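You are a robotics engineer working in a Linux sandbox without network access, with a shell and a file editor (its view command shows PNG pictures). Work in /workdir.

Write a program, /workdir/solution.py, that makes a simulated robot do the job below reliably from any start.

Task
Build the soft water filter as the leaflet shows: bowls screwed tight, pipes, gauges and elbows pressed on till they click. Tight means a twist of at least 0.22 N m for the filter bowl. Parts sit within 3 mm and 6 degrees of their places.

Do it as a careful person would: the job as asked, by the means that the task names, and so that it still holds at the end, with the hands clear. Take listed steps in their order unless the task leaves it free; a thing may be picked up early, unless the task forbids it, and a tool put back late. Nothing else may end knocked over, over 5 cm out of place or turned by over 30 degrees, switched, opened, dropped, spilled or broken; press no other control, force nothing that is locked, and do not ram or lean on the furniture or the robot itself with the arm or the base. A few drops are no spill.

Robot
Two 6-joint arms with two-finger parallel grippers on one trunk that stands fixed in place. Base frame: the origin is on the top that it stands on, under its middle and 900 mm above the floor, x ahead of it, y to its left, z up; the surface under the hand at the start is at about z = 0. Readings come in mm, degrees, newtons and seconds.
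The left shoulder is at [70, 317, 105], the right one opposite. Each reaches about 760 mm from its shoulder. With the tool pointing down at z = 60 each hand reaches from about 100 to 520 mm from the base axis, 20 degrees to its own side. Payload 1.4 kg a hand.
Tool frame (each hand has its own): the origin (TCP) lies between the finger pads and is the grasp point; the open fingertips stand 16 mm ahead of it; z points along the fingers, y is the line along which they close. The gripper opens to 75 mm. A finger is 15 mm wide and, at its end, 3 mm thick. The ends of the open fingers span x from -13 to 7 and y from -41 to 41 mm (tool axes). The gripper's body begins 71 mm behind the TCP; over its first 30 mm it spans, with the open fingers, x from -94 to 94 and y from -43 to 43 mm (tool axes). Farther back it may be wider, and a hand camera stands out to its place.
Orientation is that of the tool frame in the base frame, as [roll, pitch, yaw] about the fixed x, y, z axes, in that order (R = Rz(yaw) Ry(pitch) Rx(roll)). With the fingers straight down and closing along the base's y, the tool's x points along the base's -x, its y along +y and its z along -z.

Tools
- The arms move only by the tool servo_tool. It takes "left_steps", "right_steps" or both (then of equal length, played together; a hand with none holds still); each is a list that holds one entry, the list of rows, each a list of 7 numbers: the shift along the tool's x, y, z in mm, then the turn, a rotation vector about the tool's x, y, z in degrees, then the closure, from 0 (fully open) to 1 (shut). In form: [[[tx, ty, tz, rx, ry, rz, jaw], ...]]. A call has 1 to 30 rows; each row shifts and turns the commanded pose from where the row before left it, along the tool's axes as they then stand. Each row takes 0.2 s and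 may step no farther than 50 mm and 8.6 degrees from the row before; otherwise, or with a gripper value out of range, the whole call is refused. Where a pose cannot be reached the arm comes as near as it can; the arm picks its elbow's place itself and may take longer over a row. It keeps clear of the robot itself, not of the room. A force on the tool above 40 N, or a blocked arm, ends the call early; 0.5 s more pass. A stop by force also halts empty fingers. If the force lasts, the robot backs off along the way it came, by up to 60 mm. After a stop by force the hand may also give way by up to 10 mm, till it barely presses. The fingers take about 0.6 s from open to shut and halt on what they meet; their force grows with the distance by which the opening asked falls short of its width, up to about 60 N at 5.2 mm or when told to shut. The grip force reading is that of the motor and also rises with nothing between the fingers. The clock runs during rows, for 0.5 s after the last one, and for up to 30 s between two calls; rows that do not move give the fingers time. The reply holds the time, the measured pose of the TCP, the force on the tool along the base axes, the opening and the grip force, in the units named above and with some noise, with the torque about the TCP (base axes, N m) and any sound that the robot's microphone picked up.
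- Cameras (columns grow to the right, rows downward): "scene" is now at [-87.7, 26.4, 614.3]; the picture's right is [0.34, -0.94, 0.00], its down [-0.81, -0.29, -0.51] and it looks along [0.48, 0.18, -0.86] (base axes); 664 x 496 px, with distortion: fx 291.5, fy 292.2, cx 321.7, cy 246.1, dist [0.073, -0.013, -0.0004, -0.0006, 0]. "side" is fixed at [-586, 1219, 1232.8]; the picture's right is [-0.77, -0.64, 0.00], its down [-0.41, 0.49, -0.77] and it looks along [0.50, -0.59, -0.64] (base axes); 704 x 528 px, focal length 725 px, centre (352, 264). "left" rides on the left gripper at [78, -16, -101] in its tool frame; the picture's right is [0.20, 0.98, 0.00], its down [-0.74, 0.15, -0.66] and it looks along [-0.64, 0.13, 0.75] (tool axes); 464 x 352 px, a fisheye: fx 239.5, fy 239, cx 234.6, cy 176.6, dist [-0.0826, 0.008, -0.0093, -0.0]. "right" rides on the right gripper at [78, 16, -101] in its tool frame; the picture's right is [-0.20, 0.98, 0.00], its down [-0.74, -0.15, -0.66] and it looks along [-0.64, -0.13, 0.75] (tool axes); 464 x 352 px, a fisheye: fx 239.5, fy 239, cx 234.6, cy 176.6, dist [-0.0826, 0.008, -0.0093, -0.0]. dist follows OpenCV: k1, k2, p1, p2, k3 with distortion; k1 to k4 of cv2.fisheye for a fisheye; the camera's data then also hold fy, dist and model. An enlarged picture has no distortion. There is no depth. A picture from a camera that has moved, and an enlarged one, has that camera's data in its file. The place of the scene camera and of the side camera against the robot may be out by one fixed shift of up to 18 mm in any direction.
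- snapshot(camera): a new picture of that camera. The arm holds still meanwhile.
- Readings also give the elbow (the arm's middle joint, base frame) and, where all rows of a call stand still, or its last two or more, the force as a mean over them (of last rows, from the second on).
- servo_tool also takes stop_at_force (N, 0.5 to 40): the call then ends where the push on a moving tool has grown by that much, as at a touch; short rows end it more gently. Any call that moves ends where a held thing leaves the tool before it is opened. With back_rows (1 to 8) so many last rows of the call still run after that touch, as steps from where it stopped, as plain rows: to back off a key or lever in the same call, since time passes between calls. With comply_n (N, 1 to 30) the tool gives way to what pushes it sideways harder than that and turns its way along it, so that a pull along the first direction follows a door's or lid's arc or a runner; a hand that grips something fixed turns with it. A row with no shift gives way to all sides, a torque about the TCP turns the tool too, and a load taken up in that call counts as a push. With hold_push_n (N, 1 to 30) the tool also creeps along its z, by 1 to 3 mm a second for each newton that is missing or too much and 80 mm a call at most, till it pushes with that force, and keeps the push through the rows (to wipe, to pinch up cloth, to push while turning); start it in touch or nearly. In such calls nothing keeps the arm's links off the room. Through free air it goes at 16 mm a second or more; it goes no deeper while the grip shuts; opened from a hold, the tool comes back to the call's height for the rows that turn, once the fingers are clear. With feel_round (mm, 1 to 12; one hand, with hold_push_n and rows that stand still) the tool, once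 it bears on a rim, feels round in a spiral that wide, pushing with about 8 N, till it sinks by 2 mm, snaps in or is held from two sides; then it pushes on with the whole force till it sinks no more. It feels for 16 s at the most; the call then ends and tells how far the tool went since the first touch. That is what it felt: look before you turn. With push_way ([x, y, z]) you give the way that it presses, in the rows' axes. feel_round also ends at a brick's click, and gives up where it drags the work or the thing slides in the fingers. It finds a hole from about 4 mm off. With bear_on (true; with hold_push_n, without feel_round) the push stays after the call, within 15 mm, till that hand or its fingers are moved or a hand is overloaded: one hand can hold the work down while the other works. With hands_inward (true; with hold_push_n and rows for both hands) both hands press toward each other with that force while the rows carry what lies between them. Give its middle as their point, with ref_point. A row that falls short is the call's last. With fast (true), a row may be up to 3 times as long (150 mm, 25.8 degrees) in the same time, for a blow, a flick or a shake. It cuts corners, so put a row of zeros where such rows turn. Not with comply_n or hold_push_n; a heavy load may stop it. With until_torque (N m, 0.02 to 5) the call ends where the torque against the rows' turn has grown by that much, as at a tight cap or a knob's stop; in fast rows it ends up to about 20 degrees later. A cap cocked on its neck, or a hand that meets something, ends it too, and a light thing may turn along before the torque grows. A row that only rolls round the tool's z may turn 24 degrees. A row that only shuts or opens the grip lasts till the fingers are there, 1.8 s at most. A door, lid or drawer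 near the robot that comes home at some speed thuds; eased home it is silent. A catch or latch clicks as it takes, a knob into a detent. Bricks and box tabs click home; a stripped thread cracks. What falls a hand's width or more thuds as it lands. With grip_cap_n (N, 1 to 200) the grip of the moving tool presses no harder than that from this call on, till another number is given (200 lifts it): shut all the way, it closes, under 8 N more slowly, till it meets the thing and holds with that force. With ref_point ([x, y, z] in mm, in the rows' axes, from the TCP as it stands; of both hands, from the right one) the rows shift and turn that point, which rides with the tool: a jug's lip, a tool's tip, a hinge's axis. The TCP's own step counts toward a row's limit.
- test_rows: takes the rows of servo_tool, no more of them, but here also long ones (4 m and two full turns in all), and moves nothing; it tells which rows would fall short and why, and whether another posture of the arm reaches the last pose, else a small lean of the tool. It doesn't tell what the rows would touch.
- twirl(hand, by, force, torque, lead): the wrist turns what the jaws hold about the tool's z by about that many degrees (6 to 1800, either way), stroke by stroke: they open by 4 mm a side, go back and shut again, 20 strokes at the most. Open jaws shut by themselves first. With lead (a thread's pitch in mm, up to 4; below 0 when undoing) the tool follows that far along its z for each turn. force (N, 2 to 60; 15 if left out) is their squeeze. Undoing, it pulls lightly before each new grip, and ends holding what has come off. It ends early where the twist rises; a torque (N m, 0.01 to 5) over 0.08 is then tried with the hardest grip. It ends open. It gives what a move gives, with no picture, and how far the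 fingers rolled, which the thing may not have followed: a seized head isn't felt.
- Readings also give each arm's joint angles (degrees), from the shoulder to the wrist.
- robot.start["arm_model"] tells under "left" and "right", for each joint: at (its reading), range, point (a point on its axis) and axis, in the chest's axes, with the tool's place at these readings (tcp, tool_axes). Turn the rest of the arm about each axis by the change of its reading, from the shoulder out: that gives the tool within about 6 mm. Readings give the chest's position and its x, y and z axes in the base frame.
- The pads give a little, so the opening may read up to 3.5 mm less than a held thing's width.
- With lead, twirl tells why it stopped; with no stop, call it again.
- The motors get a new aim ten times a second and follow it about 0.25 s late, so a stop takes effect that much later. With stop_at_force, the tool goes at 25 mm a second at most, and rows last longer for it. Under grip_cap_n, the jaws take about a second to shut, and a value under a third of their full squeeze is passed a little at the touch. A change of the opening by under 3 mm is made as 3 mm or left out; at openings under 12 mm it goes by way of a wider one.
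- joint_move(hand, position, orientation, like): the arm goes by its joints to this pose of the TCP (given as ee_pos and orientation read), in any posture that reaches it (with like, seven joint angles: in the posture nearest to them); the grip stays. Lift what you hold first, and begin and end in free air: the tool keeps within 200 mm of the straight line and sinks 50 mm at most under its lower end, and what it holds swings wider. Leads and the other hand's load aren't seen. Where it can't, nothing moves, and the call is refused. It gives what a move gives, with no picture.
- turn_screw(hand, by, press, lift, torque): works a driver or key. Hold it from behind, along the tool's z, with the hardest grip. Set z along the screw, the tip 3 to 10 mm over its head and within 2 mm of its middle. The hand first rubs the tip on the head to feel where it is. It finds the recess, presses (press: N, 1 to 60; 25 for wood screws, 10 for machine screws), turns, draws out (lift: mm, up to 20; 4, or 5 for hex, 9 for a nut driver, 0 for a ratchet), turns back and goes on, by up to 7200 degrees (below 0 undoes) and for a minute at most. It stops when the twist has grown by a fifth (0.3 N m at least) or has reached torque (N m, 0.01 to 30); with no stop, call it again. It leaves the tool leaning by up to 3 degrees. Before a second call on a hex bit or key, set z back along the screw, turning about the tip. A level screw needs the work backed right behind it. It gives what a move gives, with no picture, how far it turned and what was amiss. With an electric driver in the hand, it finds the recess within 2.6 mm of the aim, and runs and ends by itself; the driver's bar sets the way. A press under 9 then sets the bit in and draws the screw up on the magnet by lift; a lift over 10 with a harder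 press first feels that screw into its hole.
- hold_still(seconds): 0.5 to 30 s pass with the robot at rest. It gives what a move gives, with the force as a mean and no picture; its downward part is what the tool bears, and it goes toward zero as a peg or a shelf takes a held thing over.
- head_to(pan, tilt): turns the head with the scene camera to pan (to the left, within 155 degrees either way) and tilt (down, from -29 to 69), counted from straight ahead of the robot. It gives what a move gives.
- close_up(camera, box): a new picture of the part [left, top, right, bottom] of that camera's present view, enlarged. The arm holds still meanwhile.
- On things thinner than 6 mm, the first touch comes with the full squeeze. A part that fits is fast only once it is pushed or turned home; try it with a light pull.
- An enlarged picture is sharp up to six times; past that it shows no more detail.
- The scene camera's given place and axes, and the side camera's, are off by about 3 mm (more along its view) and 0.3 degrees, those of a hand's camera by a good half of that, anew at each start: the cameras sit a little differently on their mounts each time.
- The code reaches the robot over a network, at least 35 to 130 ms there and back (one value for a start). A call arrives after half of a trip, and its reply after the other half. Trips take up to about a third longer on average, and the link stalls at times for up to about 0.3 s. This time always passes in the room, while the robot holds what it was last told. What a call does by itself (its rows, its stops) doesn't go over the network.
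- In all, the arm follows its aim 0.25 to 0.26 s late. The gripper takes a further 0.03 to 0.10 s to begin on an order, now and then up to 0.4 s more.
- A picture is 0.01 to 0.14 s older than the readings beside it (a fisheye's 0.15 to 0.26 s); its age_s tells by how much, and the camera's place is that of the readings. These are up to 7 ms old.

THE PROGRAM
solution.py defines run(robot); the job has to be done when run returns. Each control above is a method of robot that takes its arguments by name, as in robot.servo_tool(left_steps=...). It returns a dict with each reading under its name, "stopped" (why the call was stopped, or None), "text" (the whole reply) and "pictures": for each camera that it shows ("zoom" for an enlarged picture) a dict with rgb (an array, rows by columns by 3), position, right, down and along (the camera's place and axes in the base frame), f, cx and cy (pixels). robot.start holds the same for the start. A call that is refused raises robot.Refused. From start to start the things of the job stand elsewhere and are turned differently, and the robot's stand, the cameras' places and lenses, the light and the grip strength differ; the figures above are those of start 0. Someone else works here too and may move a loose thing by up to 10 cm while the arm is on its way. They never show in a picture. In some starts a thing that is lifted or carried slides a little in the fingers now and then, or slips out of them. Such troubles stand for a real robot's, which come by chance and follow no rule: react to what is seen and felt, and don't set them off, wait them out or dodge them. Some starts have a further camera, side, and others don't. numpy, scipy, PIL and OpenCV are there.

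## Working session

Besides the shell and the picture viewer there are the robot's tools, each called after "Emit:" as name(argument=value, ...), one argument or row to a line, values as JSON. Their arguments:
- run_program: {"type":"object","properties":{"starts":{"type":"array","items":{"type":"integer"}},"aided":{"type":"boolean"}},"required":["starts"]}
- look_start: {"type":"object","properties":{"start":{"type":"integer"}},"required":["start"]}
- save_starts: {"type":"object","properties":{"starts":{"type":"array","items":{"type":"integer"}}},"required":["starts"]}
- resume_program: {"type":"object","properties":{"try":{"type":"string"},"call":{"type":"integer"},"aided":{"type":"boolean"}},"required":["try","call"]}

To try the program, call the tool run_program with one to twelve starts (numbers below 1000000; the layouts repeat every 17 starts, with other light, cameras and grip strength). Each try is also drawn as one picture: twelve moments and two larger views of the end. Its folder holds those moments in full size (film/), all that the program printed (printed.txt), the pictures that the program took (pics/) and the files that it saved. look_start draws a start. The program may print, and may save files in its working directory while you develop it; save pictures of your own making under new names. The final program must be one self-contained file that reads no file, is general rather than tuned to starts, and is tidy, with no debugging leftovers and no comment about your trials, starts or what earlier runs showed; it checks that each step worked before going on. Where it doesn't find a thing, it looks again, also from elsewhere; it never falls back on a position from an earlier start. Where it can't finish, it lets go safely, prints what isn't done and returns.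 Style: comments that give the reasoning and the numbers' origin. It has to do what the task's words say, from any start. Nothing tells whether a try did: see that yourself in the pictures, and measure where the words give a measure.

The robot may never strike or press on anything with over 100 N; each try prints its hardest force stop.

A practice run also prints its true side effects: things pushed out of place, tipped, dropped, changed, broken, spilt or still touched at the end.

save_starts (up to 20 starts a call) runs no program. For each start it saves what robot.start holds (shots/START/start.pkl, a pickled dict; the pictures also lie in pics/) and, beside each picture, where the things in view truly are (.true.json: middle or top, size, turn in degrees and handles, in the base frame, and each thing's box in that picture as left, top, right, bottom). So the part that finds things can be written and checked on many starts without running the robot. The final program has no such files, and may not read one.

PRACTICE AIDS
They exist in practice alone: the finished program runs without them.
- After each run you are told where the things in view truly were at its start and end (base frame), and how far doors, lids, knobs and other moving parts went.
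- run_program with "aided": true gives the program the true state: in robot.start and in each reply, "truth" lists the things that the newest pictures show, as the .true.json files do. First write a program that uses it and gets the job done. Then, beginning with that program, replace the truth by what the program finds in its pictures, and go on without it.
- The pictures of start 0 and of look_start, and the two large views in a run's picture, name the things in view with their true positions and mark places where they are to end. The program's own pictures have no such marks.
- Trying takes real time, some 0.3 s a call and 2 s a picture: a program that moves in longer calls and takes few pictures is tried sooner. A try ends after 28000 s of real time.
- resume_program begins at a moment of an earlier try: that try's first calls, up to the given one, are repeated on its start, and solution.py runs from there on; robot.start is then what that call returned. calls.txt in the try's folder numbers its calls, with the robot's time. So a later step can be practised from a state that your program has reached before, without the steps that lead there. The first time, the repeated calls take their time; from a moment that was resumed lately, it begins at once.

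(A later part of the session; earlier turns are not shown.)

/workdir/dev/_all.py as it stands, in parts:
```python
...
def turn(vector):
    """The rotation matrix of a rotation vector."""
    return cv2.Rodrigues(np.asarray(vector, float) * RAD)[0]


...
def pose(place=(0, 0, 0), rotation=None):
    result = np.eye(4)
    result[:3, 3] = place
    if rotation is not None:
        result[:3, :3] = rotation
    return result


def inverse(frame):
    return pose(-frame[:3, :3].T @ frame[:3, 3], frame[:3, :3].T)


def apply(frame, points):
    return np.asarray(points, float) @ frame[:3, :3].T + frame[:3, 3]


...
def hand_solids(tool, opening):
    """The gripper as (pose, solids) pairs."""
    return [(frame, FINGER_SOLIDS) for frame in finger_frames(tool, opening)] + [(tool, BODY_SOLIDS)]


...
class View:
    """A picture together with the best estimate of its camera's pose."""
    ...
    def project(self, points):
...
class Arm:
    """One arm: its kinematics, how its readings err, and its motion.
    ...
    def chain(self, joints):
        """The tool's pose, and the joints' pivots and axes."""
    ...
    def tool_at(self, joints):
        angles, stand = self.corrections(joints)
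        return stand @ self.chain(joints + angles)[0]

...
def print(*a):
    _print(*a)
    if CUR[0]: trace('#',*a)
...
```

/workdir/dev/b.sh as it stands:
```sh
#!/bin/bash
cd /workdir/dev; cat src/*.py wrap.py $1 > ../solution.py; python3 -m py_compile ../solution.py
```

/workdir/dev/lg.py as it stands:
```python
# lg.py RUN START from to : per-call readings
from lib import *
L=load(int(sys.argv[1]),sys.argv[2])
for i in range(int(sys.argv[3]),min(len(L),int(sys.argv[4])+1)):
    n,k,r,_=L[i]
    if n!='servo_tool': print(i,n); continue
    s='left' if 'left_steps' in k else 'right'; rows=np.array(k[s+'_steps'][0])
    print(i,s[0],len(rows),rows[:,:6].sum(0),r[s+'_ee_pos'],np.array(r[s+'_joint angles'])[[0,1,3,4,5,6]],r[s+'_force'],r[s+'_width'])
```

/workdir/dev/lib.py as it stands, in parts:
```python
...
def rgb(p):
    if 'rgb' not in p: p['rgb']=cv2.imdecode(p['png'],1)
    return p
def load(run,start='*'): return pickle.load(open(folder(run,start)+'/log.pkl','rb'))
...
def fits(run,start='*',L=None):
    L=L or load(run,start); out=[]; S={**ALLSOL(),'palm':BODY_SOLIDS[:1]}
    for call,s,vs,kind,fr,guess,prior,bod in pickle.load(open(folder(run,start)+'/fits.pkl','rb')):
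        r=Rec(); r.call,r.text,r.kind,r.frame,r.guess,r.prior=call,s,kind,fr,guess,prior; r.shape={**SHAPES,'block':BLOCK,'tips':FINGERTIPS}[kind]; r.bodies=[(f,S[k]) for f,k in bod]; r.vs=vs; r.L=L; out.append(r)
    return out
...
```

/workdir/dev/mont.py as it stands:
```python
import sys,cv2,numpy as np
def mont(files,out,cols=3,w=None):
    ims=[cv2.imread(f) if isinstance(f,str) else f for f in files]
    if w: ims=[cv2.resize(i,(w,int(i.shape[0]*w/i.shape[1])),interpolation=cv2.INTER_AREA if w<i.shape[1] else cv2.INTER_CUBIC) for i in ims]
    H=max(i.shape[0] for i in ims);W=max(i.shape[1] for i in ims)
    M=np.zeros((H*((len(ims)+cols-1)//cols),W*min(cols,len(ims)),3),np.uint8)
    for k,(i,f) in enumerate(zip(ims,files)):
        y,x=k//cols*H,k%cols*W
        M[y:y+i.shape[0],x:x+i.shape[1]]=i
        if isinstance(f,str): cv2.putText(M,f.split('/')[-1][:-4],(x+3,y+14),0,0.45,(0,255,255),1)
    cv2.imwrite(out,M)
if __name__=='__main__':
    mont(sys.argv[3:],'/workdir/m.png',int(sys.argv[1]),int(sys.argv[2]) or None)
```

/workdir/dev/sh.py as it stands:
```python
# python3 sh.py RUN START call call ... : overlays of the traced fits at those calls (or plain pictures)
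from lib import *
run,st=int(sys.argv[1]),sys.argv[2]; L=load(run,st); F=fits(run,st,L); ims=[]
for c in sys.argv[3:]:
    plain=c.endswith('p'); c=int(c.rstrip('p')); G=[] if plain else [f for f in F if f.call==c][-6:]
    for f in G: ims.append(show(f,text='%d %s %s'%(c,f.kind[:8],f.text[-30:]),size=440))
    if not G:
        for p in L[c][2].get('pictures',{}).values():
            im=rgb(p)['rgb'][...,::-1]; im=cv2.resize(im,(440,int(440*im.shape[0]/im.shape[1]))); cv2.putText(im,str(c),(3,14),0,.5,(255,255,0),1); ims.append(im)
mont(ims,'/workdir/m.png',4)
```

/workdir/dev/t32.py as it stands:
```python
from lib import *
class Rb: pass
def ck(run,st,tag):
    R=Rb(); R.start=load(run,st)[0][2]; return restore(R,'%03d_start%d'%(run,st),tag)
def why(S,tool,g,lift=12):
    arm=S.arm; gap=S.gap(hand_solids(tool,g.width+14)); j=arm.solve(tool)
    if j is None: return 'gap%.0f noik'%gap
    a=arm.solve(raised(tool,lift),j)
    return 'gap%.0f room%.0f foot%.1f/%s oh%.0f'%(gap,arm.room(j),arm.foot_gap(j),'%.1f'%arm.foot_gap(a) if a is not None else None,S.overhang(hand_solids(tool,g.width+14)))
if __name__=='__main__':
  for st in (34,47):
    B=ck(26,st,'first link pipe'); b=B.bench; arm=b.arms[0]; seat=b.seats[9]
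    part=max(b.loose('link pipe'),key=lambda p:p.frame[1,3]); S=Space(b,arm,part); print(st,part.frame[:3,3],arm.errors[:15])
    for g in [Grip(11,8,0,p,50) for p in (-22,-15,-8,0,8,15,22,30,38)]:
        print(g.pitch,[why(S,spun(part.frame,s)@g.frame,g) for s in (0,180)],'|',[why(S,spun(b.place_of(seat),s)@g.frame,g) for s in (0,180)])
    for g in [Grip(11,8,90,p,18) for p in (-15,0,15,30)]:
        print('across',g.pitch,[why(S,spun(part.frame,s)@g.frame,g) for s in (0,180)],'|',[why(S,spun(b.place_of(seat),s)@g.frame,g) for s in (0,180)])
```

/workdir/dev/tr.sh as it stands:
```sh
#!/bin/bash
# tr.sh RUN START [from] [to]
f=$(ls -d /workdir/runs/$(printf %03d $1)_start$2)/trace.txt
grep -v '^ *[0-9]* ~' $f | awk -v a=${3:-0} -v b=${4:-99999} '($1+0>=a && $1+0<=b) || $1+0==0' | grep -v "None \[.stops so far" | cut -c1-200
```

View /workdir/m.png

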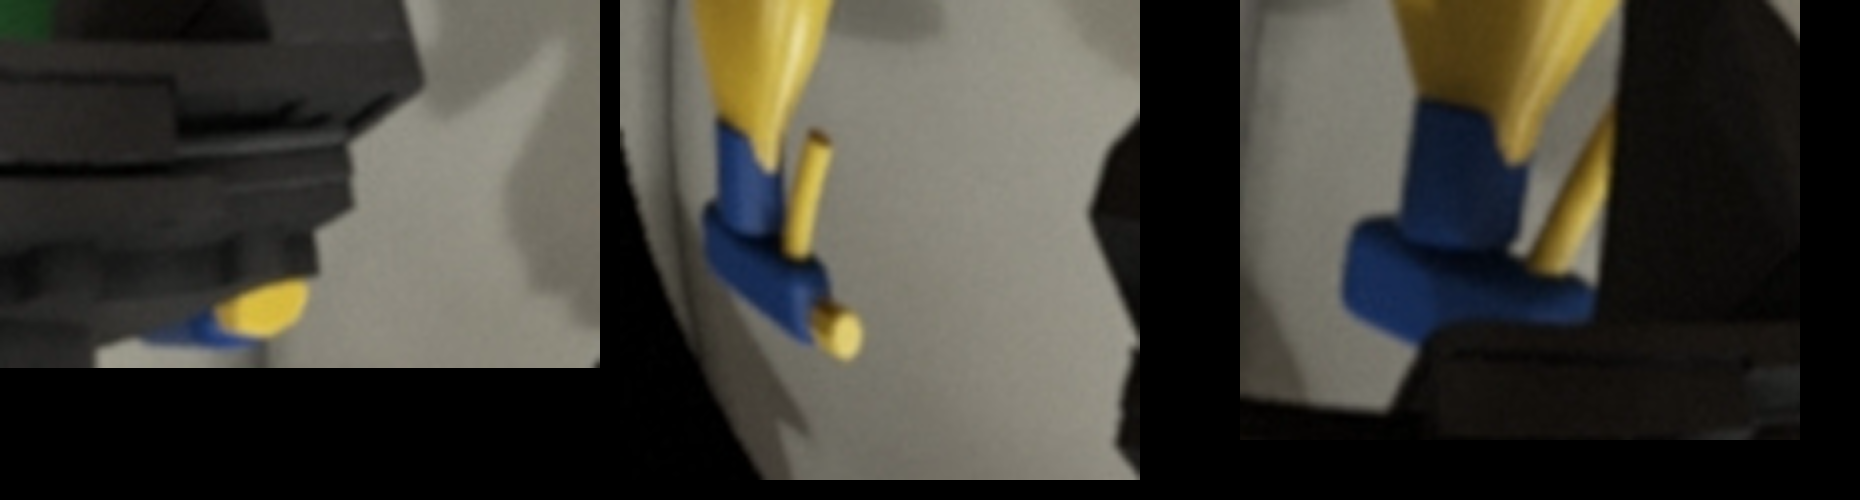

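```bash
cd /workdir/dev; cat > t71.py <<'E'
from lib import *
from t32 import ck
from scipy.optimize import least_squares
from scipy.spatial import cKDTree
L=load(41,106); F=fits(41,106,L)
def view(c,near):
    f=[f for f in F if f.call==near][0]; p=rgb(list(L[c][2]['pictures'].values())[0]); return View(p,f.vs[0][1])
V=[view(195,194),view(1005,1004)]
r=least_squares(lambda X:np.concatenate([v.project(X)-np.array(p) for v,p in zip(V,[(250+270/4,260+310/4),((845-620)/4,190+337/4)])]),[480,660,150]); print(r.x,r.fun)
P=np.array([r.x,(485,654.5,219),(457,663,167)])
B=ck(41,106,'first link pipe'); arm=B.bench.arms[0]
rng=np.random.default_rng(0)
def cloud(w):
    out=[]
    for fr,ss in hand_solids(np.eye(4),w):
        for s in ss:
            W=rng.dirichlet(np.full(len(s.points),0.15),4000); out.append(apply(fr,np.vstack([s.points,W@s.points])))
    return cKDTree(np.vstack(out))
T={}
from scipy.spatial.transform import Rotation as Rot
prev=None; res=[]
for i,e in enumerate(L):
    r=e[2]
    if 'left_ee_pos' not in r: continue
    M=pose(r['left_ee_pos'],Rot.from_euler('xyz',r['left_orientation'],degrees=True).as_matrix())
    if prev is not None and 'left_steps' in e[1]:
        C=prev.copy(); w=5*round(r['left_width']/5)
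        for row in e[1]['left_steps'][0]:
            C=C@pose(row[:3],turn(row[3:6]))
            if C[1,3]<420: continue
            if w not in T: T[w]=cloud(w)
            j=np.array(r['left_joint angles'])[Arm.JOINTS]
            tool=arm.tool_at(j)@inverse(arm.chain(j)[0])@C
            d=T[w].query(apply(inverse(tool),P))[0]; res.append((d.min(),i,d,tool[:3,3]))
    prev=M
seen=set()
for x in sorted(res,key=lambda x:x[0]):
    if x[1] not in seen and x[0]<70: seen.add(x[1]); print(*x[1:])
E
python3 t71.py
```

```text
[440.9 653.2 231. ] [ 0. -0. -0.  0.]
193 [37.1 58.7 69.5] [356.2 561.6 143.4]
677 [38.2 67.3 62.5] [449.3 564.9 111.6]
675 [38.3 69.1 65.7] [446.7 563.2 118.9]
192 [38.9 59.  72.6] [358.2 561.9 146.8]
671 [39.3 71.3 68.2] [445.6 561.9 126.7]
674 [40.2 70.3 67.4] [444.4 560.7 115.2]
196 [40.5 59.  62.2] [354.9 563.8 133.1]
672 [40.5 72.7 67.6] [448.5 562.7 133.6]
680 [40.5 69.  66.7] [447.8 563.1 116.2]
676 [41.  69.1 64. ] [446.8 562.  107.4]
197 [42.8 59.8 61.1] [356.3 563.1 129.2]
199 [43.3 64.  49.4] [356.6 565.2 112.5]
678 [43.7 68.7 63.5] [447.1 563.3 102.4]
205 [52.  68.6 43.8] [357.1 567.2  86.7]
198 [43.8 64.2 50.8] [356.  564.2 114.1]
681 [44.1 71.5 73.7] [445.3 552.9 121.5]
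666 [44.3 76.2 71.4] [444.5 561.5 147.4]
668 [44.7 76.7 71.8] [446.2 559.2 141.1]
202 [50.1 68.1 45. ] [356.1 565.5  92.8]
667 [45.5 76.9 72.7] [445.9 558.7 141.5]
208 [45.6 67.8 56.7] [356.8 564.9 105. ]
203 [55.4 70.1 45.7] [356.7 564.7  83.6]
204 [56.1 71.  46.2] [356.1 565.1  82.6]
201 [48.7 68.5 46.7] [354.9 563.6  98.1]
206 [56.3 71.4 55.4] [355.8 565.3  82.2]
209 [58.1 79.5 71.2] [352.  550.3 109.1]
38 [ 62.3  83.6 111.1] [409.2 505.4 183.7]
41 [ 63.2  87.4 109.7] [396.8 495.4 169.1]
```

```bash
cd /workdir/dev; python3 release.py /workdir/dev/solution_041.py | tail -3; ./b.sh e12.py
```

```text
2362 lines
```

Emit:
run_program(
  starts=[20,22,24,27,29,32],
)

```text
start 20: the program ran to its end; ended at 1611 s after 586 calls; force stops 0; side effects: none; picture: runs/042_start20/film.png
truly, at the start (base frame, mm): filter block middle [335.0, 180.0, 35.0], turned -90.0 degrees; sealing ring middle [340.0, -155.0, 19.0], turned -90.0 degrees; sediment cartridge middle [350.0, 480.0, 47.0], turned -90.0 degrees; sealing ring middle [340.0, -240.0, 19.0], turned -90.0 degrees; carbon cartridge middle [350.0, 565.0, 47.0], turned -90.0 degrees; sealing ring middle [440.0, -240.0, 19.0], turned -90.0 degrees; resin cartridge middle [350.0, 395.0, 47.0], turned -90.0 degrees; filter bowl middle [445.0, 395.0, 55.0], turned -90.0 degrees; filter bowl middle [445.0, 480.0, 55.0], turned -90.0 degrees; filter bowl middle [445.0, 565.0, 55.0], turned -90.0 degrees; inlet elbow middle [250.0, 558.0, 26.0], turned -90.0 degrees; outlet elbow middle [250.0, -238.0, 26.0], turned -90.0 degrees; pressure gauge middle [250.0, 480.0, 27.0], turned -90.0 degrees; link pipe middle [250.0, 402.0, 25.0], turned -90.0 degrees; pressure gauge middle [250.0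, -160.0, 27.0], turned -90.0 degrees; link pipe middle [440.0, -150.0, 25.0], turned -90.0 degrees
truly, at the end (base frame, mm): filter block middle [335.0, 180.0, 35.0], turned -90.0 degrees; sealing ring middle [367.0, 271.0, 42.0], turned -17.0 degrees; sediment cartridge middle [350.0, 480.0, 47.0], turned -90.0 degrees; sealing ring middle [368.0, 179.0, 42.0], turned -47.0 degrees; carbon cartridge middle [352.0, 480.0, 122.0], turned -93.0 degrees; sealing ring middle [366.0, 90.0, 42.0], turned -15.0 degrees; resin cartridge middle [367.0, 90.0, 77.0], turned -135.0 degrees; filter bowl middle [445.0, 395.0, 55.0], turned -90.0 degrees; filter bowl middle [445.0, 480.0, 55.0], turned -90.0 degrees; filter bowl middle [445.0, 565.0, 55.0], turned -90.0 degrees; inlet elbow middle [250.0, 558.0, 26.0], turned -90.0 degrees; outlet elbow middle [250.0, -237.0, 26.0], turned -90.0 degrees; pressure gauge middle [250.0, 480.0, 27.0], turned -90.0 degrees; link pipe middle [250.0, 402.0, 25.0], turned -90.0 degrees; pressure gauge middle [250.0, -160.0, 27.0], turned -90.0 degrees; link pipe middle [440.0, -150.0, 25.0], turned -90.0 degrees
carbon cartridge: dropped
carbon cartridge: the carbon cartridge is not to be seen
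carbon cartridge: the carbon cartridge is not to be seen
carbon cartridge: the carbon cartridge is not to be seen
carbon cartridge: the carbon cartridge is not to be seen
carbon cartridge: the carbon cartridge is not to be seen
carbon cartridge: the carbon cartridge is not to be seen
undone ['carbon cartridge', 'sediment cartridge', 'resin bowl', 'carbon bowl', 'sediment bowl', 'first link pipe', 'second link pipe', 'inlet gauge', 'outlet gauge', 'inlet elbow', 'outlet elbow']
cpu 609

start 22: the program ran to its end; ended at 2442 s after 1489 calls; force stops 0; side effects: none; picture: runs/042_start22/film.png
truly, at the start (base frame, mm): filter block middle [319.0, 191.0, 35.0], turned -90.0 degrees; sealing ring middle [324.0, -144.0, 19.0], turned -90.0 degrees; sediment cartridge middle [334.0, 491.0, 47.0], turned -90.0 degrees; sealing ring middle [324.0, -229.0, 19.0], turned -90.0 degrees; carbon cartridge middle [334.0, 576.0, 47.0], turned -90.0 degrees; sealing ring middle [424.0, -229.0, 19.0], turned -90.0 degrees; resin cartridge middle [334.0, 406.0, 47.0], turned -90.0 degrees; filter bowl middle [429.0, 406.0, 55.0], turned -90.0 degrees; filter bowl middle [429.0, 491.0, 55.0], turned -90.0 degrees; filter bowl middle [429.0, 576.0, 55.0], turned -90.0 degrees; inlet elbow middle [234.0, 568.0, 26.0], turned -90.0 degrees; outlet elbow middle [234.0, -227.0, 26.0], turned -90.0 degrees; pressure gauge middle [234.0, 491.0, 27.0], turned -90.0 degrees; link pipe middle [234.0, 413.0, 25.0], turned -90.0 degrees; pressure gauge middle [234.0, -149.0, 27.0], turned -90.0 degrees; link pipe middle [424.0, -139.0, 25.0], turned -90.0 degrees
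truly, at the end (base frame, mm): filter block middle [320.0, 191.0, 35.0], turned -90.0 degrees; sealing ring middle [352.0, 280.0, 42.0], turned -26.0 degrees; sediment cartridge middle [351.0, 281.0, 77.0], turned -136.0 degrees; sealing ring middle [353.0, 190.0, 42.0], turned -60.0 degrees; carbon cartridge middle [352.0, 191.0, 77.0], turned -106.0 degrees; sealing ring middle [350.0, 102.0, 42.0], turned -95.0 degrees; resin cartridge middle [351.0, 101.0, 77.0], turned -150.0 degrees; filter bowl middle [332.0, 425.0, 55.0], turned 16.0 degrees; filter bowl middle [351.0, 101.0, 98.0], turned -135.0 degrees; filter bowl middle [352.0, 191.0, 98.0], turned -162.0 degrees; inlet elbow middle [274.0, 339.0, 56.0], turned -90.0 degrees; outlet elbow middle [273.0, 44.0, 56.0], turned -89.0 degrees; pressure gauge middle [274.0, 289.0, 57.0], turned -89.0 degrees; link pipe middle [274.0, 235.0, 55.0], turned -90.0 degrees; pressure gauge middle [273.0, 93.0, 57.0], turned -92.0 degrees; link pipe middle [274.0, 147.0, 55.0], turned -90.0 degrees
resin sealing ring: dropped
resin sealing ring: the ring lies otherwise than planned for
sediment cartridge: dropped
resin bowl: dropped
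sediment bowl: the bowl does not go on
sediment bowl: the left hand does not get to its place
sediment bowl: the left hand does not get to its place
sediment bowl: the left hand does not get to its place
sediment bowl: the left hand does not get to its place
sediment bowl: the bowl does not go on
sediment bowl: the left hand does not get to its place
inlet gauge: dropped
outlet gauge: dropped
undone ['sediment bowl']
cpu 692

start 24: the program ran to its end; ended at 2017 s after 1036 calls; force stops 0; side effects: none; picture: runs/042_start24/film.png
truly, at the start (base frame, mm): filter block middle [293.0, 188.0, 35.0], turned -91.0 degrees; sealing ring middle [291.0, -147.0, 19.0], turned -91.0 degrees; sediment cartridge middle [314.0, 487.0, 47.0], turned -91.0 degrees; sealing ring middle [289.0, -232.0, 19.0], turned -91.0 degrees; carbon cartridge middle [316.0, 572.0, 47.0], turned -91.0 degrees; sealing ring middle [389.0, -235.0, 19.0], turned -91.0 degrees; resin cartridge middle [313.0, 402.0, 47.0], turned -91.0 degrees; filter bowl middle [408.0, 400.0, 55.0], turned -91.0 degrees; filter bowl middle [409.0, 485.0, 55.0], turned -91.0 degrees; filter bowl middle [411.0, 570.0, 55.0], turned -91.0 degrees; inlet elbow middle [216.0, 567.0, 26.0], turned -91.0 degrees; outlet elbow middle [199.0, -228.0, 26.0], turned -91.0 degrees; pressure gauge middle [214.0, 489.0, 27.0], turned -91.0 degrees; link pipe middle [213.0, 411.0, 25.0], turned -91.0 degrees; pressure gauge middle [201.0, -151.0, 27.0], turned -91.0 degrees; link pipe middle [391.0, -145.0, 25.0], turned -91.0 degrees
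truly, at the end (base frame, mm): filter block middle [293.0, 188.0, 35.0], turned -91.0 degrees; sealing ring middle [326.0, 277.0, 42.0], turned -17.0 degrees; sediment cartridge middle [327.0, 277.0, 77.0], turned -136.0 degrees; sealing ring middle [326.0, 186.0, 42.0], turned -75.0 degrees; carbon cartridge middle [325.0, 187.0, 77.0], turned -86.0 degrees; sealing ring middle [322.0, 97.0, 42.0], turned -17.0 degrees; resin cartridge middle [322.0, 97.0, 77.0], turned -151.0 degrees; filter bowl middle [325.0, 187.0, 98.0], turned -121.0 degrees; filter bowl middle [327.0, 277.0, 98.0], turned -106.0 degrees; filter bowl middle [323.0, 97.0, 98.0], turned 179.0 degrees; inlet elbow middle [250.0, 336.0, 56.0], turned -91.0 degrees; outlet elbow middle [244.0, 41.0, 56.0], turned -91.0 degrees; pressure gauge middle [245.0, 91.0, 57.0], turned -91.0 degrees; link pipe middle [207.0, 321.0, 18.0], turned -97.0 degrees; pressure gauge middle [249.0, 287.0, 57.0], turned -91.0 degrees; link pipe middle [246.0, 145.0, 55.0], turned -91.0 degrees
carbon sealing ring: dropped
carbon cartridge: dropped
carbon cartridge: the carbon cartridge has fallen over and cannot be stood up
resin bowl: dropped
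first link pipe: dropped
first link pipe: the link pipe has fallen over and cannot be stood up
first link pipe: the link pipe has fallen over and cannot be stood up
first link pipe: the link pipe has fallen over and cannot be stood up
first link pipe: the link pipe has fallen over and cannot be stood up
first link pipe: the link pipe has fallen over and cannot be stood up
first link pipe: the link pipe has fallen over and cannot be stood up
second link pipe: dropped
inlet gauge: dropped
inlet gauge: the gauge lies otherwise than planned for
outlet elbow: dropped
outlet elbow: the outlet elbow lies otherwise than planned for
undone ['first link pipe']
cpu 613

start 27: the program ran to its end; ended at 1380 s after 742 calls; force stops 0; side effects: none; picture: runs/042_start27/film.png
truly, at the start (base frame, mm): filter block middle [308.0, 189.0, 35.0], turned -91.0 degrees; sealing ring middle [305.0, -146.0, 19.0], turned -91.0 degrees; sediment cartridge middle [330.0, 488.0, 47.0], turned -91.0 degrees; sealing ring middle [303.0, -231.0, 19.0], turned -91.0 degrees; carbon cartridge middle [333.0, 573.0, 47.0], turned -91.0 degrees; sealing ring middle [403.0, -234.0, 19.0], turned -91.0 degrees; resin cartridge middle [328.0, 403.0, 47.0], turned -91.0 degrees; filter bowl middle [423.0, 401.0, 55.0], turned -91.0 degrees; filter bowl middle [425.0, 486.0, 55.0], turned -91.0 degrees; filter bowl middle [427.0, 571.0, 55.0], turned -91.0 degrees; inlet elbow middle [232.0, 568.0, 26.0], turned -91.0 degrees; outlet elbow middle [213.0, -227.0, 26.0], turned -91.0 degrees; pressure gauge middle [231.0, 491.0, 27.0], turned -91.0 degrees; link pipe middle [229.0, 413.0, 25.0], turned -91.0 degrees; pressure gauge middle [215.0, -149.0, 27.0], turned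 -91.0 degrees; link pipe middle [405.0, -144.0, 25.0], turned -91.0 degrees
truly, at the end (base frame, mm): filter block middle [309.0, 189.0, 35.0], turned -91.0 degrees; sealing ring middle [343.0, 279.0, 42.0], turned -17.0 degrees; sediment cartridge middle [343.0, 278.0, 77.0], turned -121.0 degrees; sealing ring middle [341.0, 187.0, 42.0], turned -79.0 degrees; carbon cartridge middle [340.0, 188.0, 77.0], turned -107.0 degrees; sealing ring middle [338.0, 98.0, 42.0], turned -18.0 degrees; resin cartridge middle [339.0, 98.0, 77.0], turned 59.0 degrees; filter bowl middle [339.0, 98.0, 98.0], turned -121.0 degrees; filter bowl middle [341.0, 188.0, 98.0], turned -123.0 degrees; filter bowl middle [343.0, 278.0, 98.0], turned -151.0 degrees; inlet elbow middle [266.0, 337.0, 56.0], turned -92.0 degrees; outlet elbow middle [259.0, 43.0, 56.0], turned -91.0 degrees; pressure gauge middle [260.0, 92.0, 57.0], turned -92.0 degrees; link pipe middle [264.0, 234.0, 55.0], turned -91.0 degrees; pressure gauge middle [265.0, 288.0, 57.0], turned -93.0 degrees; link pipe middle [262.0, 146.0, 55.0], turned -91.0 degrees
resin cartridge: dropped
resin cartridge: the resin cartridge lies otherwise than planned for
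resin cartridge: the resin cartridge lies otherwise than planned for
outlet gauge: dropped
undone []
cpu 405

start 29: the program ran to its end; ended at 2844 s after 1318 calls; force stops 0; side effects: none; picture: runs/042_start29/film.png
truly, at the start (base frame, mm): filter block middle [318.0, 188.0, 35.0], turned -91.0 degrees; sealing ring middle [314.0, -147.0, 19.0], turned -91.0 degrees; sediment cartridge middle [340.0, 488.0, 47.0], turned -91.0 degrees; sealing ring middle [312.0, -232.0, 19.0], turned -91.0 degrees; carbon cartridge middle [342.0, 573.0, 47.0], turned -91.0 degrees; sealing ring middle [412.0, -234.0, 19.0], turned -91.0 degrees; resin cartridge middle [338.0, 403.0, 47.0], turned -91.0 degrees; filter bowl middle [433.0, 400.0, 55.0], turned -91.0 degrees; filter bowl middle [435.0, 485.0, 55.0], turned -91.0 degrees; filter bowl middle [437.0, 570.0, 55.0], turned -91.0 degrees; inlet elbow middle [242.0, 567.0, 26.0], turned -91.0 degrees; outlet elbow middle [222.0, -227.0, 26.0], turned -91.0 degrees; pressure gauge middle [240.0, 490.0, 27.0], turned -91.0 degrees; link pipe middle [238.0, 412.0, 25.0], turned -91.0 degrees; pressure gauge middle [224.0, -150.0, 27.0], turned -91.0 degrees; link pipe middle [415.0, -144.0, 25.0], turned -91.0 degrees
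truly, at the end (base frame, mm): filter block middle [317.0, 188.0, 35.0], turned -91.0 degrees; sealing ring middle [351.0, 277.0, 42.0], turned -13.0 degrees; sediment cartridge middle [351.0, 277.0, 77.0], turned -105.0 degrees; sealing ring middle [348.0, 99.0, 42.0], turned -35.0 degrees; carbon cartridge middle [360.0, 539.0, 27.0], turned -22.0 degrees; sealing ring middle [348.0, 188.0, 42.0], turned -49.0 degrees; resin cartridge middle [347.0, 98.0, 77.0], turned -136.0 degrees; filter bowl middle [347.0, 97.0, 98.0], turned -139.0 degrees; filter bowl middle [349.0, 188.0, 98.0], turned -106.0 degrees; filter bowl middle [352.0, 277.0, 98.0], turned -137.0 degrees; inlet elbow middle [275.0, 337.0, 56.0], turned -92.0 degrees; outlet elbow middle [268.0, 42.0, 56.0], turned -91.0 degrees; pressure gauge middle [274.0, 287.0, 57.0], turned -91.0 degrees; link pipe middle [274.0, 378.0, 18.0], turned -141.0 degrees; pressure gauge middle [269.0, 91.0, 57.0], turned -93.0 degrees; link pipe middle [270.0, 145.0, 55.0], turned -91.0 degrees
carbon sealing ring: dropped
resin sealing ring: the ring is not where it was
carbon cartridge: dropped
carbon cartridge: the carbon cartridge is not where it was
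carbon cartridge: the carbon cartridge is not where it was
carbon cartridge: the carbon cartridge is not where it was
carbon cartridge: the carbon cartridge is not where it was
carbon cartridge: the carbon cartridge is not where it was
carbon cartridge: the carbon cartridge has fallen over and cannot be stood up
sediment cartridge: dropped
first link pipe: dropped
first link pipe: the link pipe has fallen over and cannot be stood up
first link pipe: the link pipe has fallen over and cannot be stood up
first link pipe: the link pipe has fallen over and cannot be stood up
first link pipe: the link pipe has fallen over and cannot be stood up
first link pipe: the link pipe has fallen over and cannot be stood up
first link pipe: the link pipe has fallen over and cannot be stood up
inlet gauge: dropped
inlet gauge: the gauge lies otherwise than planned for
inlet gauge: the gauge lies otherwise than planned for
inlet gauge: the gauge lies otherwise than planned for
inlet gauge: the gauge lies otherwise than planned for
outlet gauge: dropped
outlet gauge: the gauge lies otherwise than planned for
outlet gauge: the gauge lies otherwise than planned for
outlet gauge: the gauge lies otherwise than planned for
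outlet gauge: the gauge lies otherwise than planned for
inlet elbow: dropped
undone ['carbon cartridge', 'first link pipe']
cpu 992

start 32: the program ran to its end; ended at 1422 s after 827 calls; force stops 0; side effects: none; picture: runs/042_start32/film.png
truly, at the start (base frame, mm): filter block middle [335.0, 180.0, 35.0], turned -90.0 degrees; sealing ring middle [340.0, -155.0, 19.0], turned -90.0 degrees; sediment cartridge middle [350.0, 480.0, 47.0], turned -90.0 degrees; sealing ring middle [340.0, -240.0, 19.0], turned -90.0 degrees; carbon cartridge middle [350.0, 565.0, 47.0], turned -90.0 degrees; sealing ring middle [440.0, -240.0, 19.0], turned -90.0 degrees; resin cartridge middle [350.0, 395.0, 47.0], turned -90.0 degrees; filter bowl middle [445.0, 395.0, 55.0], turned -90.0 degrees; filter bowl middle [445.0, 480.0, 55.0], turned -90.0 degrees; filter bowl middle [445.0, 565.0, 55.0], turned -90.0 degrees; inlet elbow middle [250.0, 558.0, 26.0], turned -90.0 degrees; outlet elbow middle [250.0, -238.0, 26.0], turned -90.0 degrees; pressure gauge middle [250.0, 480.0, 27.0], turned -90.0 degrees; link pipe middle [250.0, 402.0, 25.0], turned -90.0 degrees; pressure gauge middle [250.0, -160.0, 27.0], turned -90.0 degrees; link pipe middle [440.0, -150.0, 25.0], turned -90.0 degrees
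truly, at the end (base frame, mm): filter block middle [335.0, 180.0, 35.0], turned -90.0 degrees; sealing ring middle [367.0, 271.0, 42.0], turned -16.0 degrees; sediment cartridge middle [367.0, 269.0, 77.0], turned -135.0 degrees; sealing ring middle [368.0, 180.0, 42.0], turned -44.0 degrees; carbon cartridge middle [367.0, 179.0, 77.0], turned -120.0 degrees; sealing ring middle [366.0, 90.0, 42.0], turned -2.0 degrees; resin cartridge middle [367.0, 90.0, 77.0], turned -151.0 degrees; filter bowl middle [367.0, 180.0, 98.0], turned -118.0 degrees; filter bowl middle [367.0, 90.0, 98.0], turned -124.0 degrees; filter bowl middle [367.0, 270.0, 98.0], turned -165.0 degrees; inlet elbow middle [289.0, 327.0, 56.0], turned -90.0 degrees; outlet elbow middle [289.0, 32.0, 56.0], turned -90.0 degrees; pressure gauge middle [289.0, 82.0, 57.0], turned -90.0 degrees; link pipe middle [289.0, 224.0, 55.0], turned -90.0 degrees; pressure gauge middle [289.0, 278.0, 57.0], turned -90.0 degrees; link pipe middle [289.0, 136.0, 55.0], turned -90.0 degrees
resin sealing ring: dropped
resin cartridge: dropped
first link pipe: dropped
outlet elbow: dropped
undone []
cpu 390
```

```bash
cd /workdir/dev; ./tr.sh 42 22 | grep "#\|checkpoint\|DROPPED" | head -60; grep -c DROPPED ../runs/042*/trace.txt
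```

```text
  40    checkpoint sediment sealing ring 40
  74    checkpoint carbon sealing ring 74
 117    checkpoint resin sealing ring 117
 133  DROPPED ring
 133  # resin sealing ring: dropped
 164  # resin sealing ring: the ring lies otherwise than planned for
 207    checkpoint resin cartridge 207
 243    checkpoint carbon cartridge 243
 272    checkpoint sediment cartridge 272
 290  DROPPED sediment cartridge
 290  # sediment cartridge: dropped
 336    checkpoint resin bowl 336
 352  DROPPED bowl
 352  # resin bowl: dropped
 469    checkpoint carbon bowl 469
 513    checkpoint sediment bowl 513
 669  # sediment bowl: the bowl does not go on
 681  # sediment bowl: the left hand does not get to its place
 891  # sediment bowl: the left hand does not get to its place
 903  # sediment bowl: the left hand does not get to its place
 916  # sediment bowl: the left hand does not get to its place
1110  # sediment bowl: the bowl does not go on
1121  # sediment bowl: the left hand does not get to its place
1128    checkpoint failed sediment bowl 1128
1128    checkpoint first link pipe 1128
1175    checkpoint second link pipe 1175
1217    checkpoint inlet gauge 1217
1239  DROPPED gauge
1239  # inlet gauge: dropped
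1305    checkpoint outlet gauge 1305
1321  DROPPED gauge
1321  # outlet gauge: dropped
1366    checkpoint inlet elbow 1366
1432    checkpoint outlet elbow 1432
1489  # undone ['sediment bowl']
../runs/042_start20/trace.txt:1
../runs/042_start22/trace.txt:5
../runs/042_start24/trace.txt:7
../runs/042_start27/trace.txt:2
../runs/042_start29/trace.txt:7
../runs/042_start32/trace.txt:4
```

```bash
cd /workdir/dev; ./tr.sh 42 22 513 700 | grep -v "slid?" | head -90
```

```text
 513    checkpoint sediment bowl 513
 513  SEAT free spot left [524.1 338.3   8.6] pitch 45 yaw -11.6 30.0 cost 1.7 14.8 0.00
 516    other? [ 6.4  4.9 -6.7 -0.5 -1.4  0. ] s0.51 c0.75 v0.93 q0.42 n69 0.71
 516    inspect bowl [10.1  5.3 -7.4 -0.3 -2.7  0. ] [534.3 343.6   1.1] s0.71 c0.76 v0.94 q0.59 n98
 517    foreign 0 0
 522    other? [ 3.8  0.2 -2.4 -0.3 -2.8 -0. ] s0.71 c0.79 v1.00 q0.60 n104 0.71
 522    inspect bowl [ 3.9  0.1 -2.2 -0.4 -3.2 -0. ] [536.5 343.5   3.2] s0.71 c0.79 v1.00 q0.61 n105
 529    gripped 54.7 57.8
 530    held bowl [ 4.2 -0.6 -2.5  0.1 -1.9  0. ] [53.6  0.4 68.1] s0.74 c0.68 v0.84 q0.57 n92
 533    held bowl [ 0.  -0.1  0.1 -0.  -0.2  0. ] [53.5  0.4 68. ] s0.72 c0.86 v0.84 q0.65 n89
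 538  SEAT sediment bowl left [351.9 442.1   8.6] pitch 15 yaw 29.9 -0.02 cost 0.01 0.00 0.32
 541    other? [-3.6 -2.   4.4  0.9 -1.   0. ] s0.60 c0.81 v1.00 q0.52 n88 0.69
 541    inspect bowl [-4.1 -2.3  4.9  0.9 -1.   0. ] [347.9 439.8  13.5] s0.69 c0.79 v1.00 q0.59 n101
 542    foreign 0 0
 545    other? [ 0.4  1.7  1.   1.2 -1.4  0. ] s0.54 c0.78 v1.00 q0.46 n79 0.59
 545    inspect bowl [ 0.5  1.8  1.2  1.6 -1.9  0. ] [346.4 440.3  12.1] s0.59 c0.78 v1.00 q0.49 n85
 550    gripped 54.7 58.2
 551    held bowl [ 3.3  2.1 -1.   1.4 -1.7  0.1] [18.3 -0.3 84. ] s0.66 c0.78 v0.86 q0.56 n82
 554    held bowl [ 0.2 -0.  -0.  -0.1 -0.2 -0. ] [18.1 -0.3 84.1] s0.72 c0.85 v0.85 q0.65 n89
 555    block left [-0.5 -0.6 -0.8 -0.   0.1 -0.1] s0.99 c0.96 v0.29 q0.55 n141
 555    offset [-1.2  1.1 20.1]
 561    held bowl [ 0.   0.1 -0.   0.1  0.  -0. ] [18.1 -0.1 84.1] s0.66 c0.84 v0.85 q0.58 n81
 562    block left [ 0.  -0.3  0.1 -0.   0.  -0. ] s0.99 c0.97 v0.29 q0.57 n144
 562    offset [0.8 0.8 0.5]
 568    held bowl [ 0.  -0.1 -0.  -0.1 -0.   0. ] [18.  -0.2 84.1] s0.66 c0.84 v0.85 q0.58 n81
 569    block left [ 0.  -0.3 -0.2 -0.   0.   0. ] s0.98 c0.98 v0.33 q0.63 n159
 569    offset [0.3 0.8 0.6]
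 570    entered 70.0 72.4 [0.1, 0.3, 5.7]
 572    held bowl [-0.   0.1  0.   0.  -0.  -0. ] [18.  -0.1 84.1] s0.65 c0.84 v0.85 q0.58 n80
 573    block left [ 0.  -0.3 -0.2 -0.   0.  -0. ] s0.99 c0.98 v0.33 q0.63 n160
 573    offset [0.1 0.6 0.9]
 574    entered 70.0 72.3 [0.6, 0.5, 6.8]
 576    held bowl [ 0. -0. -0. -0.  0.  0.] [18.  -0.2 84.1] s0.64 c0.83 v0.85 q0.57 n79
 577    block left [-0.   0.2 -0.1 -0.   0.   0.1] s0.99 c0.97 v0.32 q0.63 n160
 577    offset [-0.   0.7  0.7]
 578    entered 70.0 72.2 [-0.2, 0.0, 6.7]
 580    held bowl [ 0.  0.  0.  0. -0. -0.] [18.  -0.1 84.1] s0.63 c0.83 v0.85 q0.56 n78
 581    block left [-0.1 -0.5 -0.2 -0.   0.1 -0.1] s0.98 c0.98 v0.33 q0.63 n159
 581    offset [0.3 0.7 0.8]
 583    held bowl [-0. -0.  0. -0. -0.  0.] [18.  -0.2 84.1] s0.64 c0.83 v0.85 q0.57 n79
 584    block left [ 0.1 -0.1  0.  -0.   0.  -0. ] s0.98 c0.97 v0.33 q0.63 n159
 584    offset [0.1 0.5 0.8]
 590    entered 70.0 72.3 [0.2, 0.6, 8.6]
 592    held bowl [ 0.1  0.  -0.1  0.   0.   0. ] [18.  -0.1 84.2] s0.67 c0.84 v0.85 q0.59 n82
 593    block left [-0.1 -0.3 -0.  -0.   0.1 -0. ] s0.99 c0.97 v0.28 q0.55 n140
 593    offset [2.1 0.5 0.4]
 597    held bowl [ 0. -0.  0. -0. -0.  0.] [18.  -0.1 84.1] s0.66 c0.83 v0.85 q0.58 n81
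 598    block left [-0.   0.4 -0.1 -0.   0.   0.1] s0.99 c0.97 v0.32 q0.63 n159
 598    offset [0.6 0.1 0.4]
 604    entered 70.0 72.0 [0.4, -0.8, 9.0]
 606    held bowl [ 0.1 -0.1  0.  -0.  -0.1  0. ] [17.9 -0.2 84.2] s0.67 c0.84 v0.85 q0.60 n83
 607    block left [-0.2 -0.1 -0.5  0.   0.1 -0.1] s0.98 c0.97 v0.33 q0.63 n159
 607    offset [0.5 0.1 0.6]
 613    entered 70.0 72.2 [0.7, 0.4, 8.1]
 615    held bowl [ 0.2 -0.  -0.  -0.  -0.1 -0. ] [17.7 -0.2 84.2] s0.67 c0.84 v0.85 q0.60 n83
 616    block left [-0.3 -0.4 -0.4 -0.   0.1 -0.1] s0.97 c0.97 v0.33 q0.63 n160
 616    offset [0.2 0.2 0.5]
 622    entered 70.0 72.0 [0.7, -0.3, 10.8]
 624    held bowl [ 0.1 -0.1  0.1 -0.  -0.1  0. ] [17.6 -0.3 84.2] s0.69 c0.83 v0.85 q0.61 n85
 625    block left [-0.   0.6 -0.   0.   0.   0.1] s0.99 c0.97 v0.32 q0.62 n158
 625    offset [0.5 0.2 0.3]
 627    entered 70.0 72.3 [1.0, -0.6, 9.0]
 629    held bowl [ 0.1  0.   0.   0.  -0.1 -0. ] [17.5 -0.2 84.1] s0.64 c0.83 v0.85 q0.56 n79
 630    block left [-0.3 -0.5 -0.3 -0.   0.1 -0. ] s0.98 c0.97 v0.33 q0.63 n160
 630    offset [ 0.4 -0.1  0.5]
 636    entered 70.0 72.1 [0.1, 0.4, 10.9]
 638    held bowl [ 0.1 -0.   0.   0.  -0.1  0. ] [17.4 -0.3 84.2] s0.63 c0.83 v0.85 q0.56 n78
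 639    block left [-0.1 -0.5 -0.5 -0.   0.1 -0.1] s0.96 c0.97 v0.33 q0.62 n159
 639    offset [ 0.5 -0.1  0.6]
 645    entered 70.0 72.3 [0.2, -0.2, 10.4]
 647    held bowl [ 0.3 -0.  -0.1 -0.  -0.1 -0. ] [17.1 -0.3 84.3] s0.67 c0.82 v0.85 q0.59 n83
 648    block left [-0.2 -0.2 -0.3 -0.   0.1 -0. ] s0.98 c0.97 v0.33 q0.63 n161
 648    offset [0.5 0.1 0.6]
 654    entered 70.0 72.1 [0.0, 0.4, 11.0]
 656    held bowl [ 0.1 -0.   0.1 -0.  -0.2 -0. ] [16.9 -0.3 84.2] s0.67 c0.82 v0.85 q0.59 n83
 657    block left [-0.2 -0.2 -0.3 -0.   0.1  0. ] s0.97 c0.97 v0.33 q0.63 n160
 657    offset [0.4 0.2 0.7]
 663    entered 70.0 72.0 [0.3, 0.8, 11.0]
 665    held bowl [ 0.2 -0.1 -0.  -0.  -0.1  0. ] [16.8 -0.3 84.2] s0.67 c0.82 v0.85 q0.59 n83
 666    block left [-0.3  0.7 -0.2  0.   0.1  0.2] s0.99 c0.97 v0.33 q0.63 n160
 666    offset [0.7 0.2 0.4]
 668    entered 70.0 72.2 [0.1, 0.0, 10.1]
 669  # sediment bowl: the bowl does not go on
 670    gripped 54.6 57.7
 672    held bowl [ 0.2  0.1 -0.   0.1 -0.1 -0. ] [16.6 -0.3 84.3] s0.67 c0.83 v0.85 q0.59 n82
 673    block left [ 0.3  0.4  0.2  0.  -0.   0.1] s0.98 c0.96 v0.37 q0.69 n178
 673    offset [-8.4 -0.8  8.4]
 681  # sediment bowl: the left hand does not get to its place
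 682    gripped 54.6 57.3
 684    held bowl [ 0.3 -0.1  0.1 -0.1 -0.3  0. ] [16.3 -0.3 84.3] s0.67 c0.83 v0.85 q0.59 n82
```

```bash
cd /workdir/dev; python3 lg.py 42 22 528 548 | cut -c1-180; python3 lg.py 42 22 668 690 | cut -c1-180
```

```text
528 l 3 [ 1.9  0.5 -0.1 -0.1  0.3 -0.1] [527.2, 335.1, 89.9] [ -7.7  14.7 105.7  14.4  76.3 -15.2] [0.4, -0.7, 1.2] 72.4
529 l 4 [0. 0. 0. 0. 0. 0.] [527.2, 335.0, 89.9] [ -7.7  14.7 105.7  14.4  76.3 -15.2] [1.4, -0.1, 0.7] 54.7
530 close_up
531 l 4 [-21.4   0.6 -15.8  -0.2  -0.6   0.1] [525.2, 334.6, 100.7] [ -7.7  14.4 102.9  18.8  76.3 -15.1] [-0.4, 0.3, -1.3] 54.7
532 l 20 [ 123.5  108.7 -119.2  -28.3    3.4  -31. ] [340.8, 428.7, 116.1] [-22.9 -21.4 132.3  25.3  94.4   4.4] [-0.1, -0.8, -0.2] 54.7
533 close_up
534 l 4 [10.6 -1.5 11.2  0.1 -0.   0.9] [341.4, 428.4, 100.6] [-22.6 -20.4 135.1  21.8  94.6   4.3] [-0.3, -0.3, 0.9] 54.7
535 l 3 [-12.    1.9  -5.5  -0.2  -2.1  -0.4] [342.1, 430.3, 102.4] [-22.8 -20.6 135.1  21.3  94.9   4.1] [0.4, 0.5, -0.3] 54.7
536 l 4 [13.6 -2.3  7.4  0.6  1.3  0.1] [344.2, 430.8, 100.0] [-22.8 -20.6 136.1  19.5  94.7   4. ] [-0.6, 0.3, 1.9] 54.7
537 l 4 [0. 0. 0. 0. 0. 0.] [342.7, 430.3, 97.5] [-22.8 -20.6 136.5  19.4  94.7   3.9] [0.2, -0.2, 0.4] 67.7
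538 l 5 [-33.    0.2 -30.4  -0.2  -0.8  -0.2] [344.4, 430.8, 135.6] [-22.7 -21.9 128.9  27.8  94.8   4. ] [-0.4, 0.7, -1.0] 67.7
539 l 13 [-6.   0.5 18.7  0.5 29.4  0.3] [352.0, 433.4, 132.0] [-24.1   4.4  97.9  60.6  91.9   4.1] [-0.6, 0.1, 0.8] 67.7
540 l 4 [0. 0. 0. 0. 0. 0.] [352.1, 433.2, 131.9] [-24.1   4.4  97.9  60.6  91.8   4.1] [0.0, -0.3, 0.4] 72.8
541 close_up
542 snapshot
543 l 4 [ 7.3 -0.   1.6  0.1 -1.1  0.1] [347.2, 430.6, 123.6] [-24.2   3.4 100.9  58.9  91.6   4.1] [1.2, 0.0, -0.3] 72.8
544 l 3 [ 3.2  2.1 -0.4 -0.6  0.7  0. ] [345.2, 430.5, 123.5] [-24.2   3.  101.3  58.8  91.8   4.1] [1.6, 0.7, 0.3] 72.8
545 close_up
546 l 3 [-0.4  0.2  3.5  0.2 -0.9 -0.2] [344.3, 431.1, 120.4] [-24.4   2.5 102.6  57.6  91.7   4. ] [0.3, -0.3, 0.1] 72.8
547 l 4 [ 4.6 -0.3 14.2 -0.2  1.   0.2] [344.4, 431.3, 111.4] [-24.4   2.5 104.7  55.5  91.7   4. ] [1.0, 0.8, 0.8] 72.8
548 l 4 [ 3.5 -0.4 10.1  0.1  0.2  0. ] [343.5, 431.1, 100.6] [-24.5   2.6 107.1  53.   91.7   3.9] [0.1, -0.6, 0.0] 72.8
668 l 6 [ 3.6  0.1  8.5  0.5 -0.5  0.4] [350.2, 279.7, 202.4] [ 3.9  2.7 83.2 79.4 90.5  2.7] [0.1, 0.0, 10.1] 54.6
669 l 4 [-2.9  2.5 -9.6 -0.1  0.5 -0.1] [351.7, 280.8, 203.2] [ 3.6  4.4 81.1 81.2 90.3  2.3] [-0.5, 0.1, 4.2] 54.6
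670 l 4 [0. 0. 0. 0. 0. 0.] [351.6, 280.8, 203.2] [ 3.6  4.4 81.1 81.2 90.3  2.3] [-0.9, -0.1, 3.6] 54.6
671 l 6 [ -0.    0.2 -15.4  -0.1  -0.1  -0. ] [346.5, 280.9, 211.4] [ 3.4  6.4 76.9 86.  89.9  2.3] [-0.2, 0.1, -1.0] 54.6
672 close_up
673 snapshot
674 l 4 [ 1.4  1.1 13.4 -0.5 -0.9  0. ] [344.7, 281.6, 204.1] [ 3.4  4.5 80.7 83.2 90.   2.2] [0.3, 0.4, 6.0] 54.6
675 l 4 [-0.1 -0.5  0.5  0.   0.1  0.1] [344.6, 281.3, 203.9] [ 3.4  4.3 81.  82.9 90.   2.2] [0.3, -0.5, 7.3] 54.6
676 l 4 [-3.1  0.4  1.7 -0.   0.1 -0.2] [344.9, 281.4, 203.8] [ 3.4  4.3 81.  82.8 90.   2.2] [-1.4, 0.7, 5.3] 54.6
677 l 4 [-2.1 -0.1  0.8 -0.  -0.4 -0. ] [345.3, 281.5, 203.8] [ 3.4  4.4 81.  82.8 90.   2.2] [-1.4, 0.0, 4.9] 54.6
678 l 4 [-0.7 -0.   1.7 -0.  -0.1  0.2] [345.8, 281.7, 203.7] [ 3.4  4.4 81.  82.7 90.1  2.2] [0.2, -0.3, 6.0] 54.6
679 l 4 [-0.2 -0.4 -0.5  0.  -0.1 -0. ] [345.8, 281.1, 204.0] [ 3.5  4.4 81.  82.6 90.1  2.2] [-0.8, -0.8, 5.9] 54.6
680 l 4 [ 0.7  1.1  1.1 -0.1  0.3 -0.2] [345.8, 281.4, 204.0] [ 3.4  4.3 81.  82.6 90.1  2.2] [-0.2, -0.8, 7.1] 54.6
681 l 4 [-1.2 -0.6 -1.1  0.  -0.3 -0. ] [345.8, 281.1, 203.9] [ 3.5  4.4 81.  82.6 90.1  2.2] [-1.4, 0.5, 6.1] 54.6
682 l 4 [0. 0. 0. 0. 0. 0.] [345.9, 281.2, 203.9] [ 3.5  4.4 81.  82.6 90.1  2.2] [-0.9, 1.1, 5.9] 54.6
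683 l 7 [  0.3   0.6 -17.4   0.1  -0.1   0.1] [349.4, 281.3, 212.6] [ 3.4  5.7 77.4 84.7 90.1  2.1] [-0.3, -0.4, 0.4] 54.6
684 close_up
685 snapshot
686 l 4 [ 1.6 -0.8 13.2 -0.1 -0.5 -0.2] [350.1, 281.4, 203.9] [ 3.5  4.7 80.6 82.  90.3  2.3] [1.0, 0.0, 5.8] 54.6
687 l 3 [-0.5 -0.6  2.8  0.5  0.5  0.3] [350.1, 281.8, 203.7] [ 3.4  4.7 80.7 82.  90.2  2.3] [-0.2, -0.8, 6.1] 54.6
688 l 3 [-0.  -0.4  0.4 -0.2  0.1  0.2] [350.1, 281.1, 203.6] [ 3.6  4.8 80.7 82.  90.2  2.2] [-0.9, -0.3, 6.0] 54.6
689 l 3 [ 0.   1.2 -0.6 -0.1 -0.1 -0.4] [350.2, 281.3, 203.6] [ 3.5  4.8 80.6 82.  90.3  2.3] [-2.0, 0.4, 3.2] 54.6
690 l 3 [-0.5 -0.8 -0.3  0.3 -0.3  0.3] [350.2, 281.8, 203.8] [ 3.4  4.7 80.6 82.  90.2  2.2] [-0.5, -0.5, 5.2] 54.6
```

```bash
cd /workdir/dev; ./tr.sh 42 22 336 470 | grep "found\|SEAT\|#\|confirm\|inspect\|DROP"; python3 sh.py 42 22 516 522 530 541 545 551 561 576
```

```text
 336  SEAT resin bowl left [428.7 415.5   9.8] pitch 38 yaw -0.03 -45.0 cost 1.1 0.05 0.16
 339    inspect bowl [ 1.   1.4 -0.9 -0.   0.2  0. ] [429.6 416.9   8.9] s0.86 c0.83 v1.00 q0.75 n126
 344    inspect bowl [-0.3  0.3 -0.3 -0.   0.1  0. ] [429.8 417.2   9.2] s0.83 c0.79 v1.00 q0.71 n122
 352  DROPPED bowl
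 352  # resin bowl: dropped
 421    found bowl [524.1 338.3  55.8] 0 3.4 0.00 0.62
 421  SEAT resin bowl left [428.8 500.6   9.6] pitch 38 yaw -0.14 -45.0 cost 1.1 0.09 0.16
 424    inspect bowl [1.7 1.  0.  0.  0.1 0. ] [430.5 501.5   9.6] s0.85 c0.82 v1.00 q0.75 n125
 428    inspect bowl [ 0.2 -0.3 -0.2 -0.   0.1 -0. ] [430.7 501.2   9.4] s0.84 c0.75 v1.00 q0.70 n124
 469  SEAT carbon bowl left [428.9 589.8  12. ] pitch 45 yaw 45.2 -30.0 cost 1.7 1.5 0.15
```

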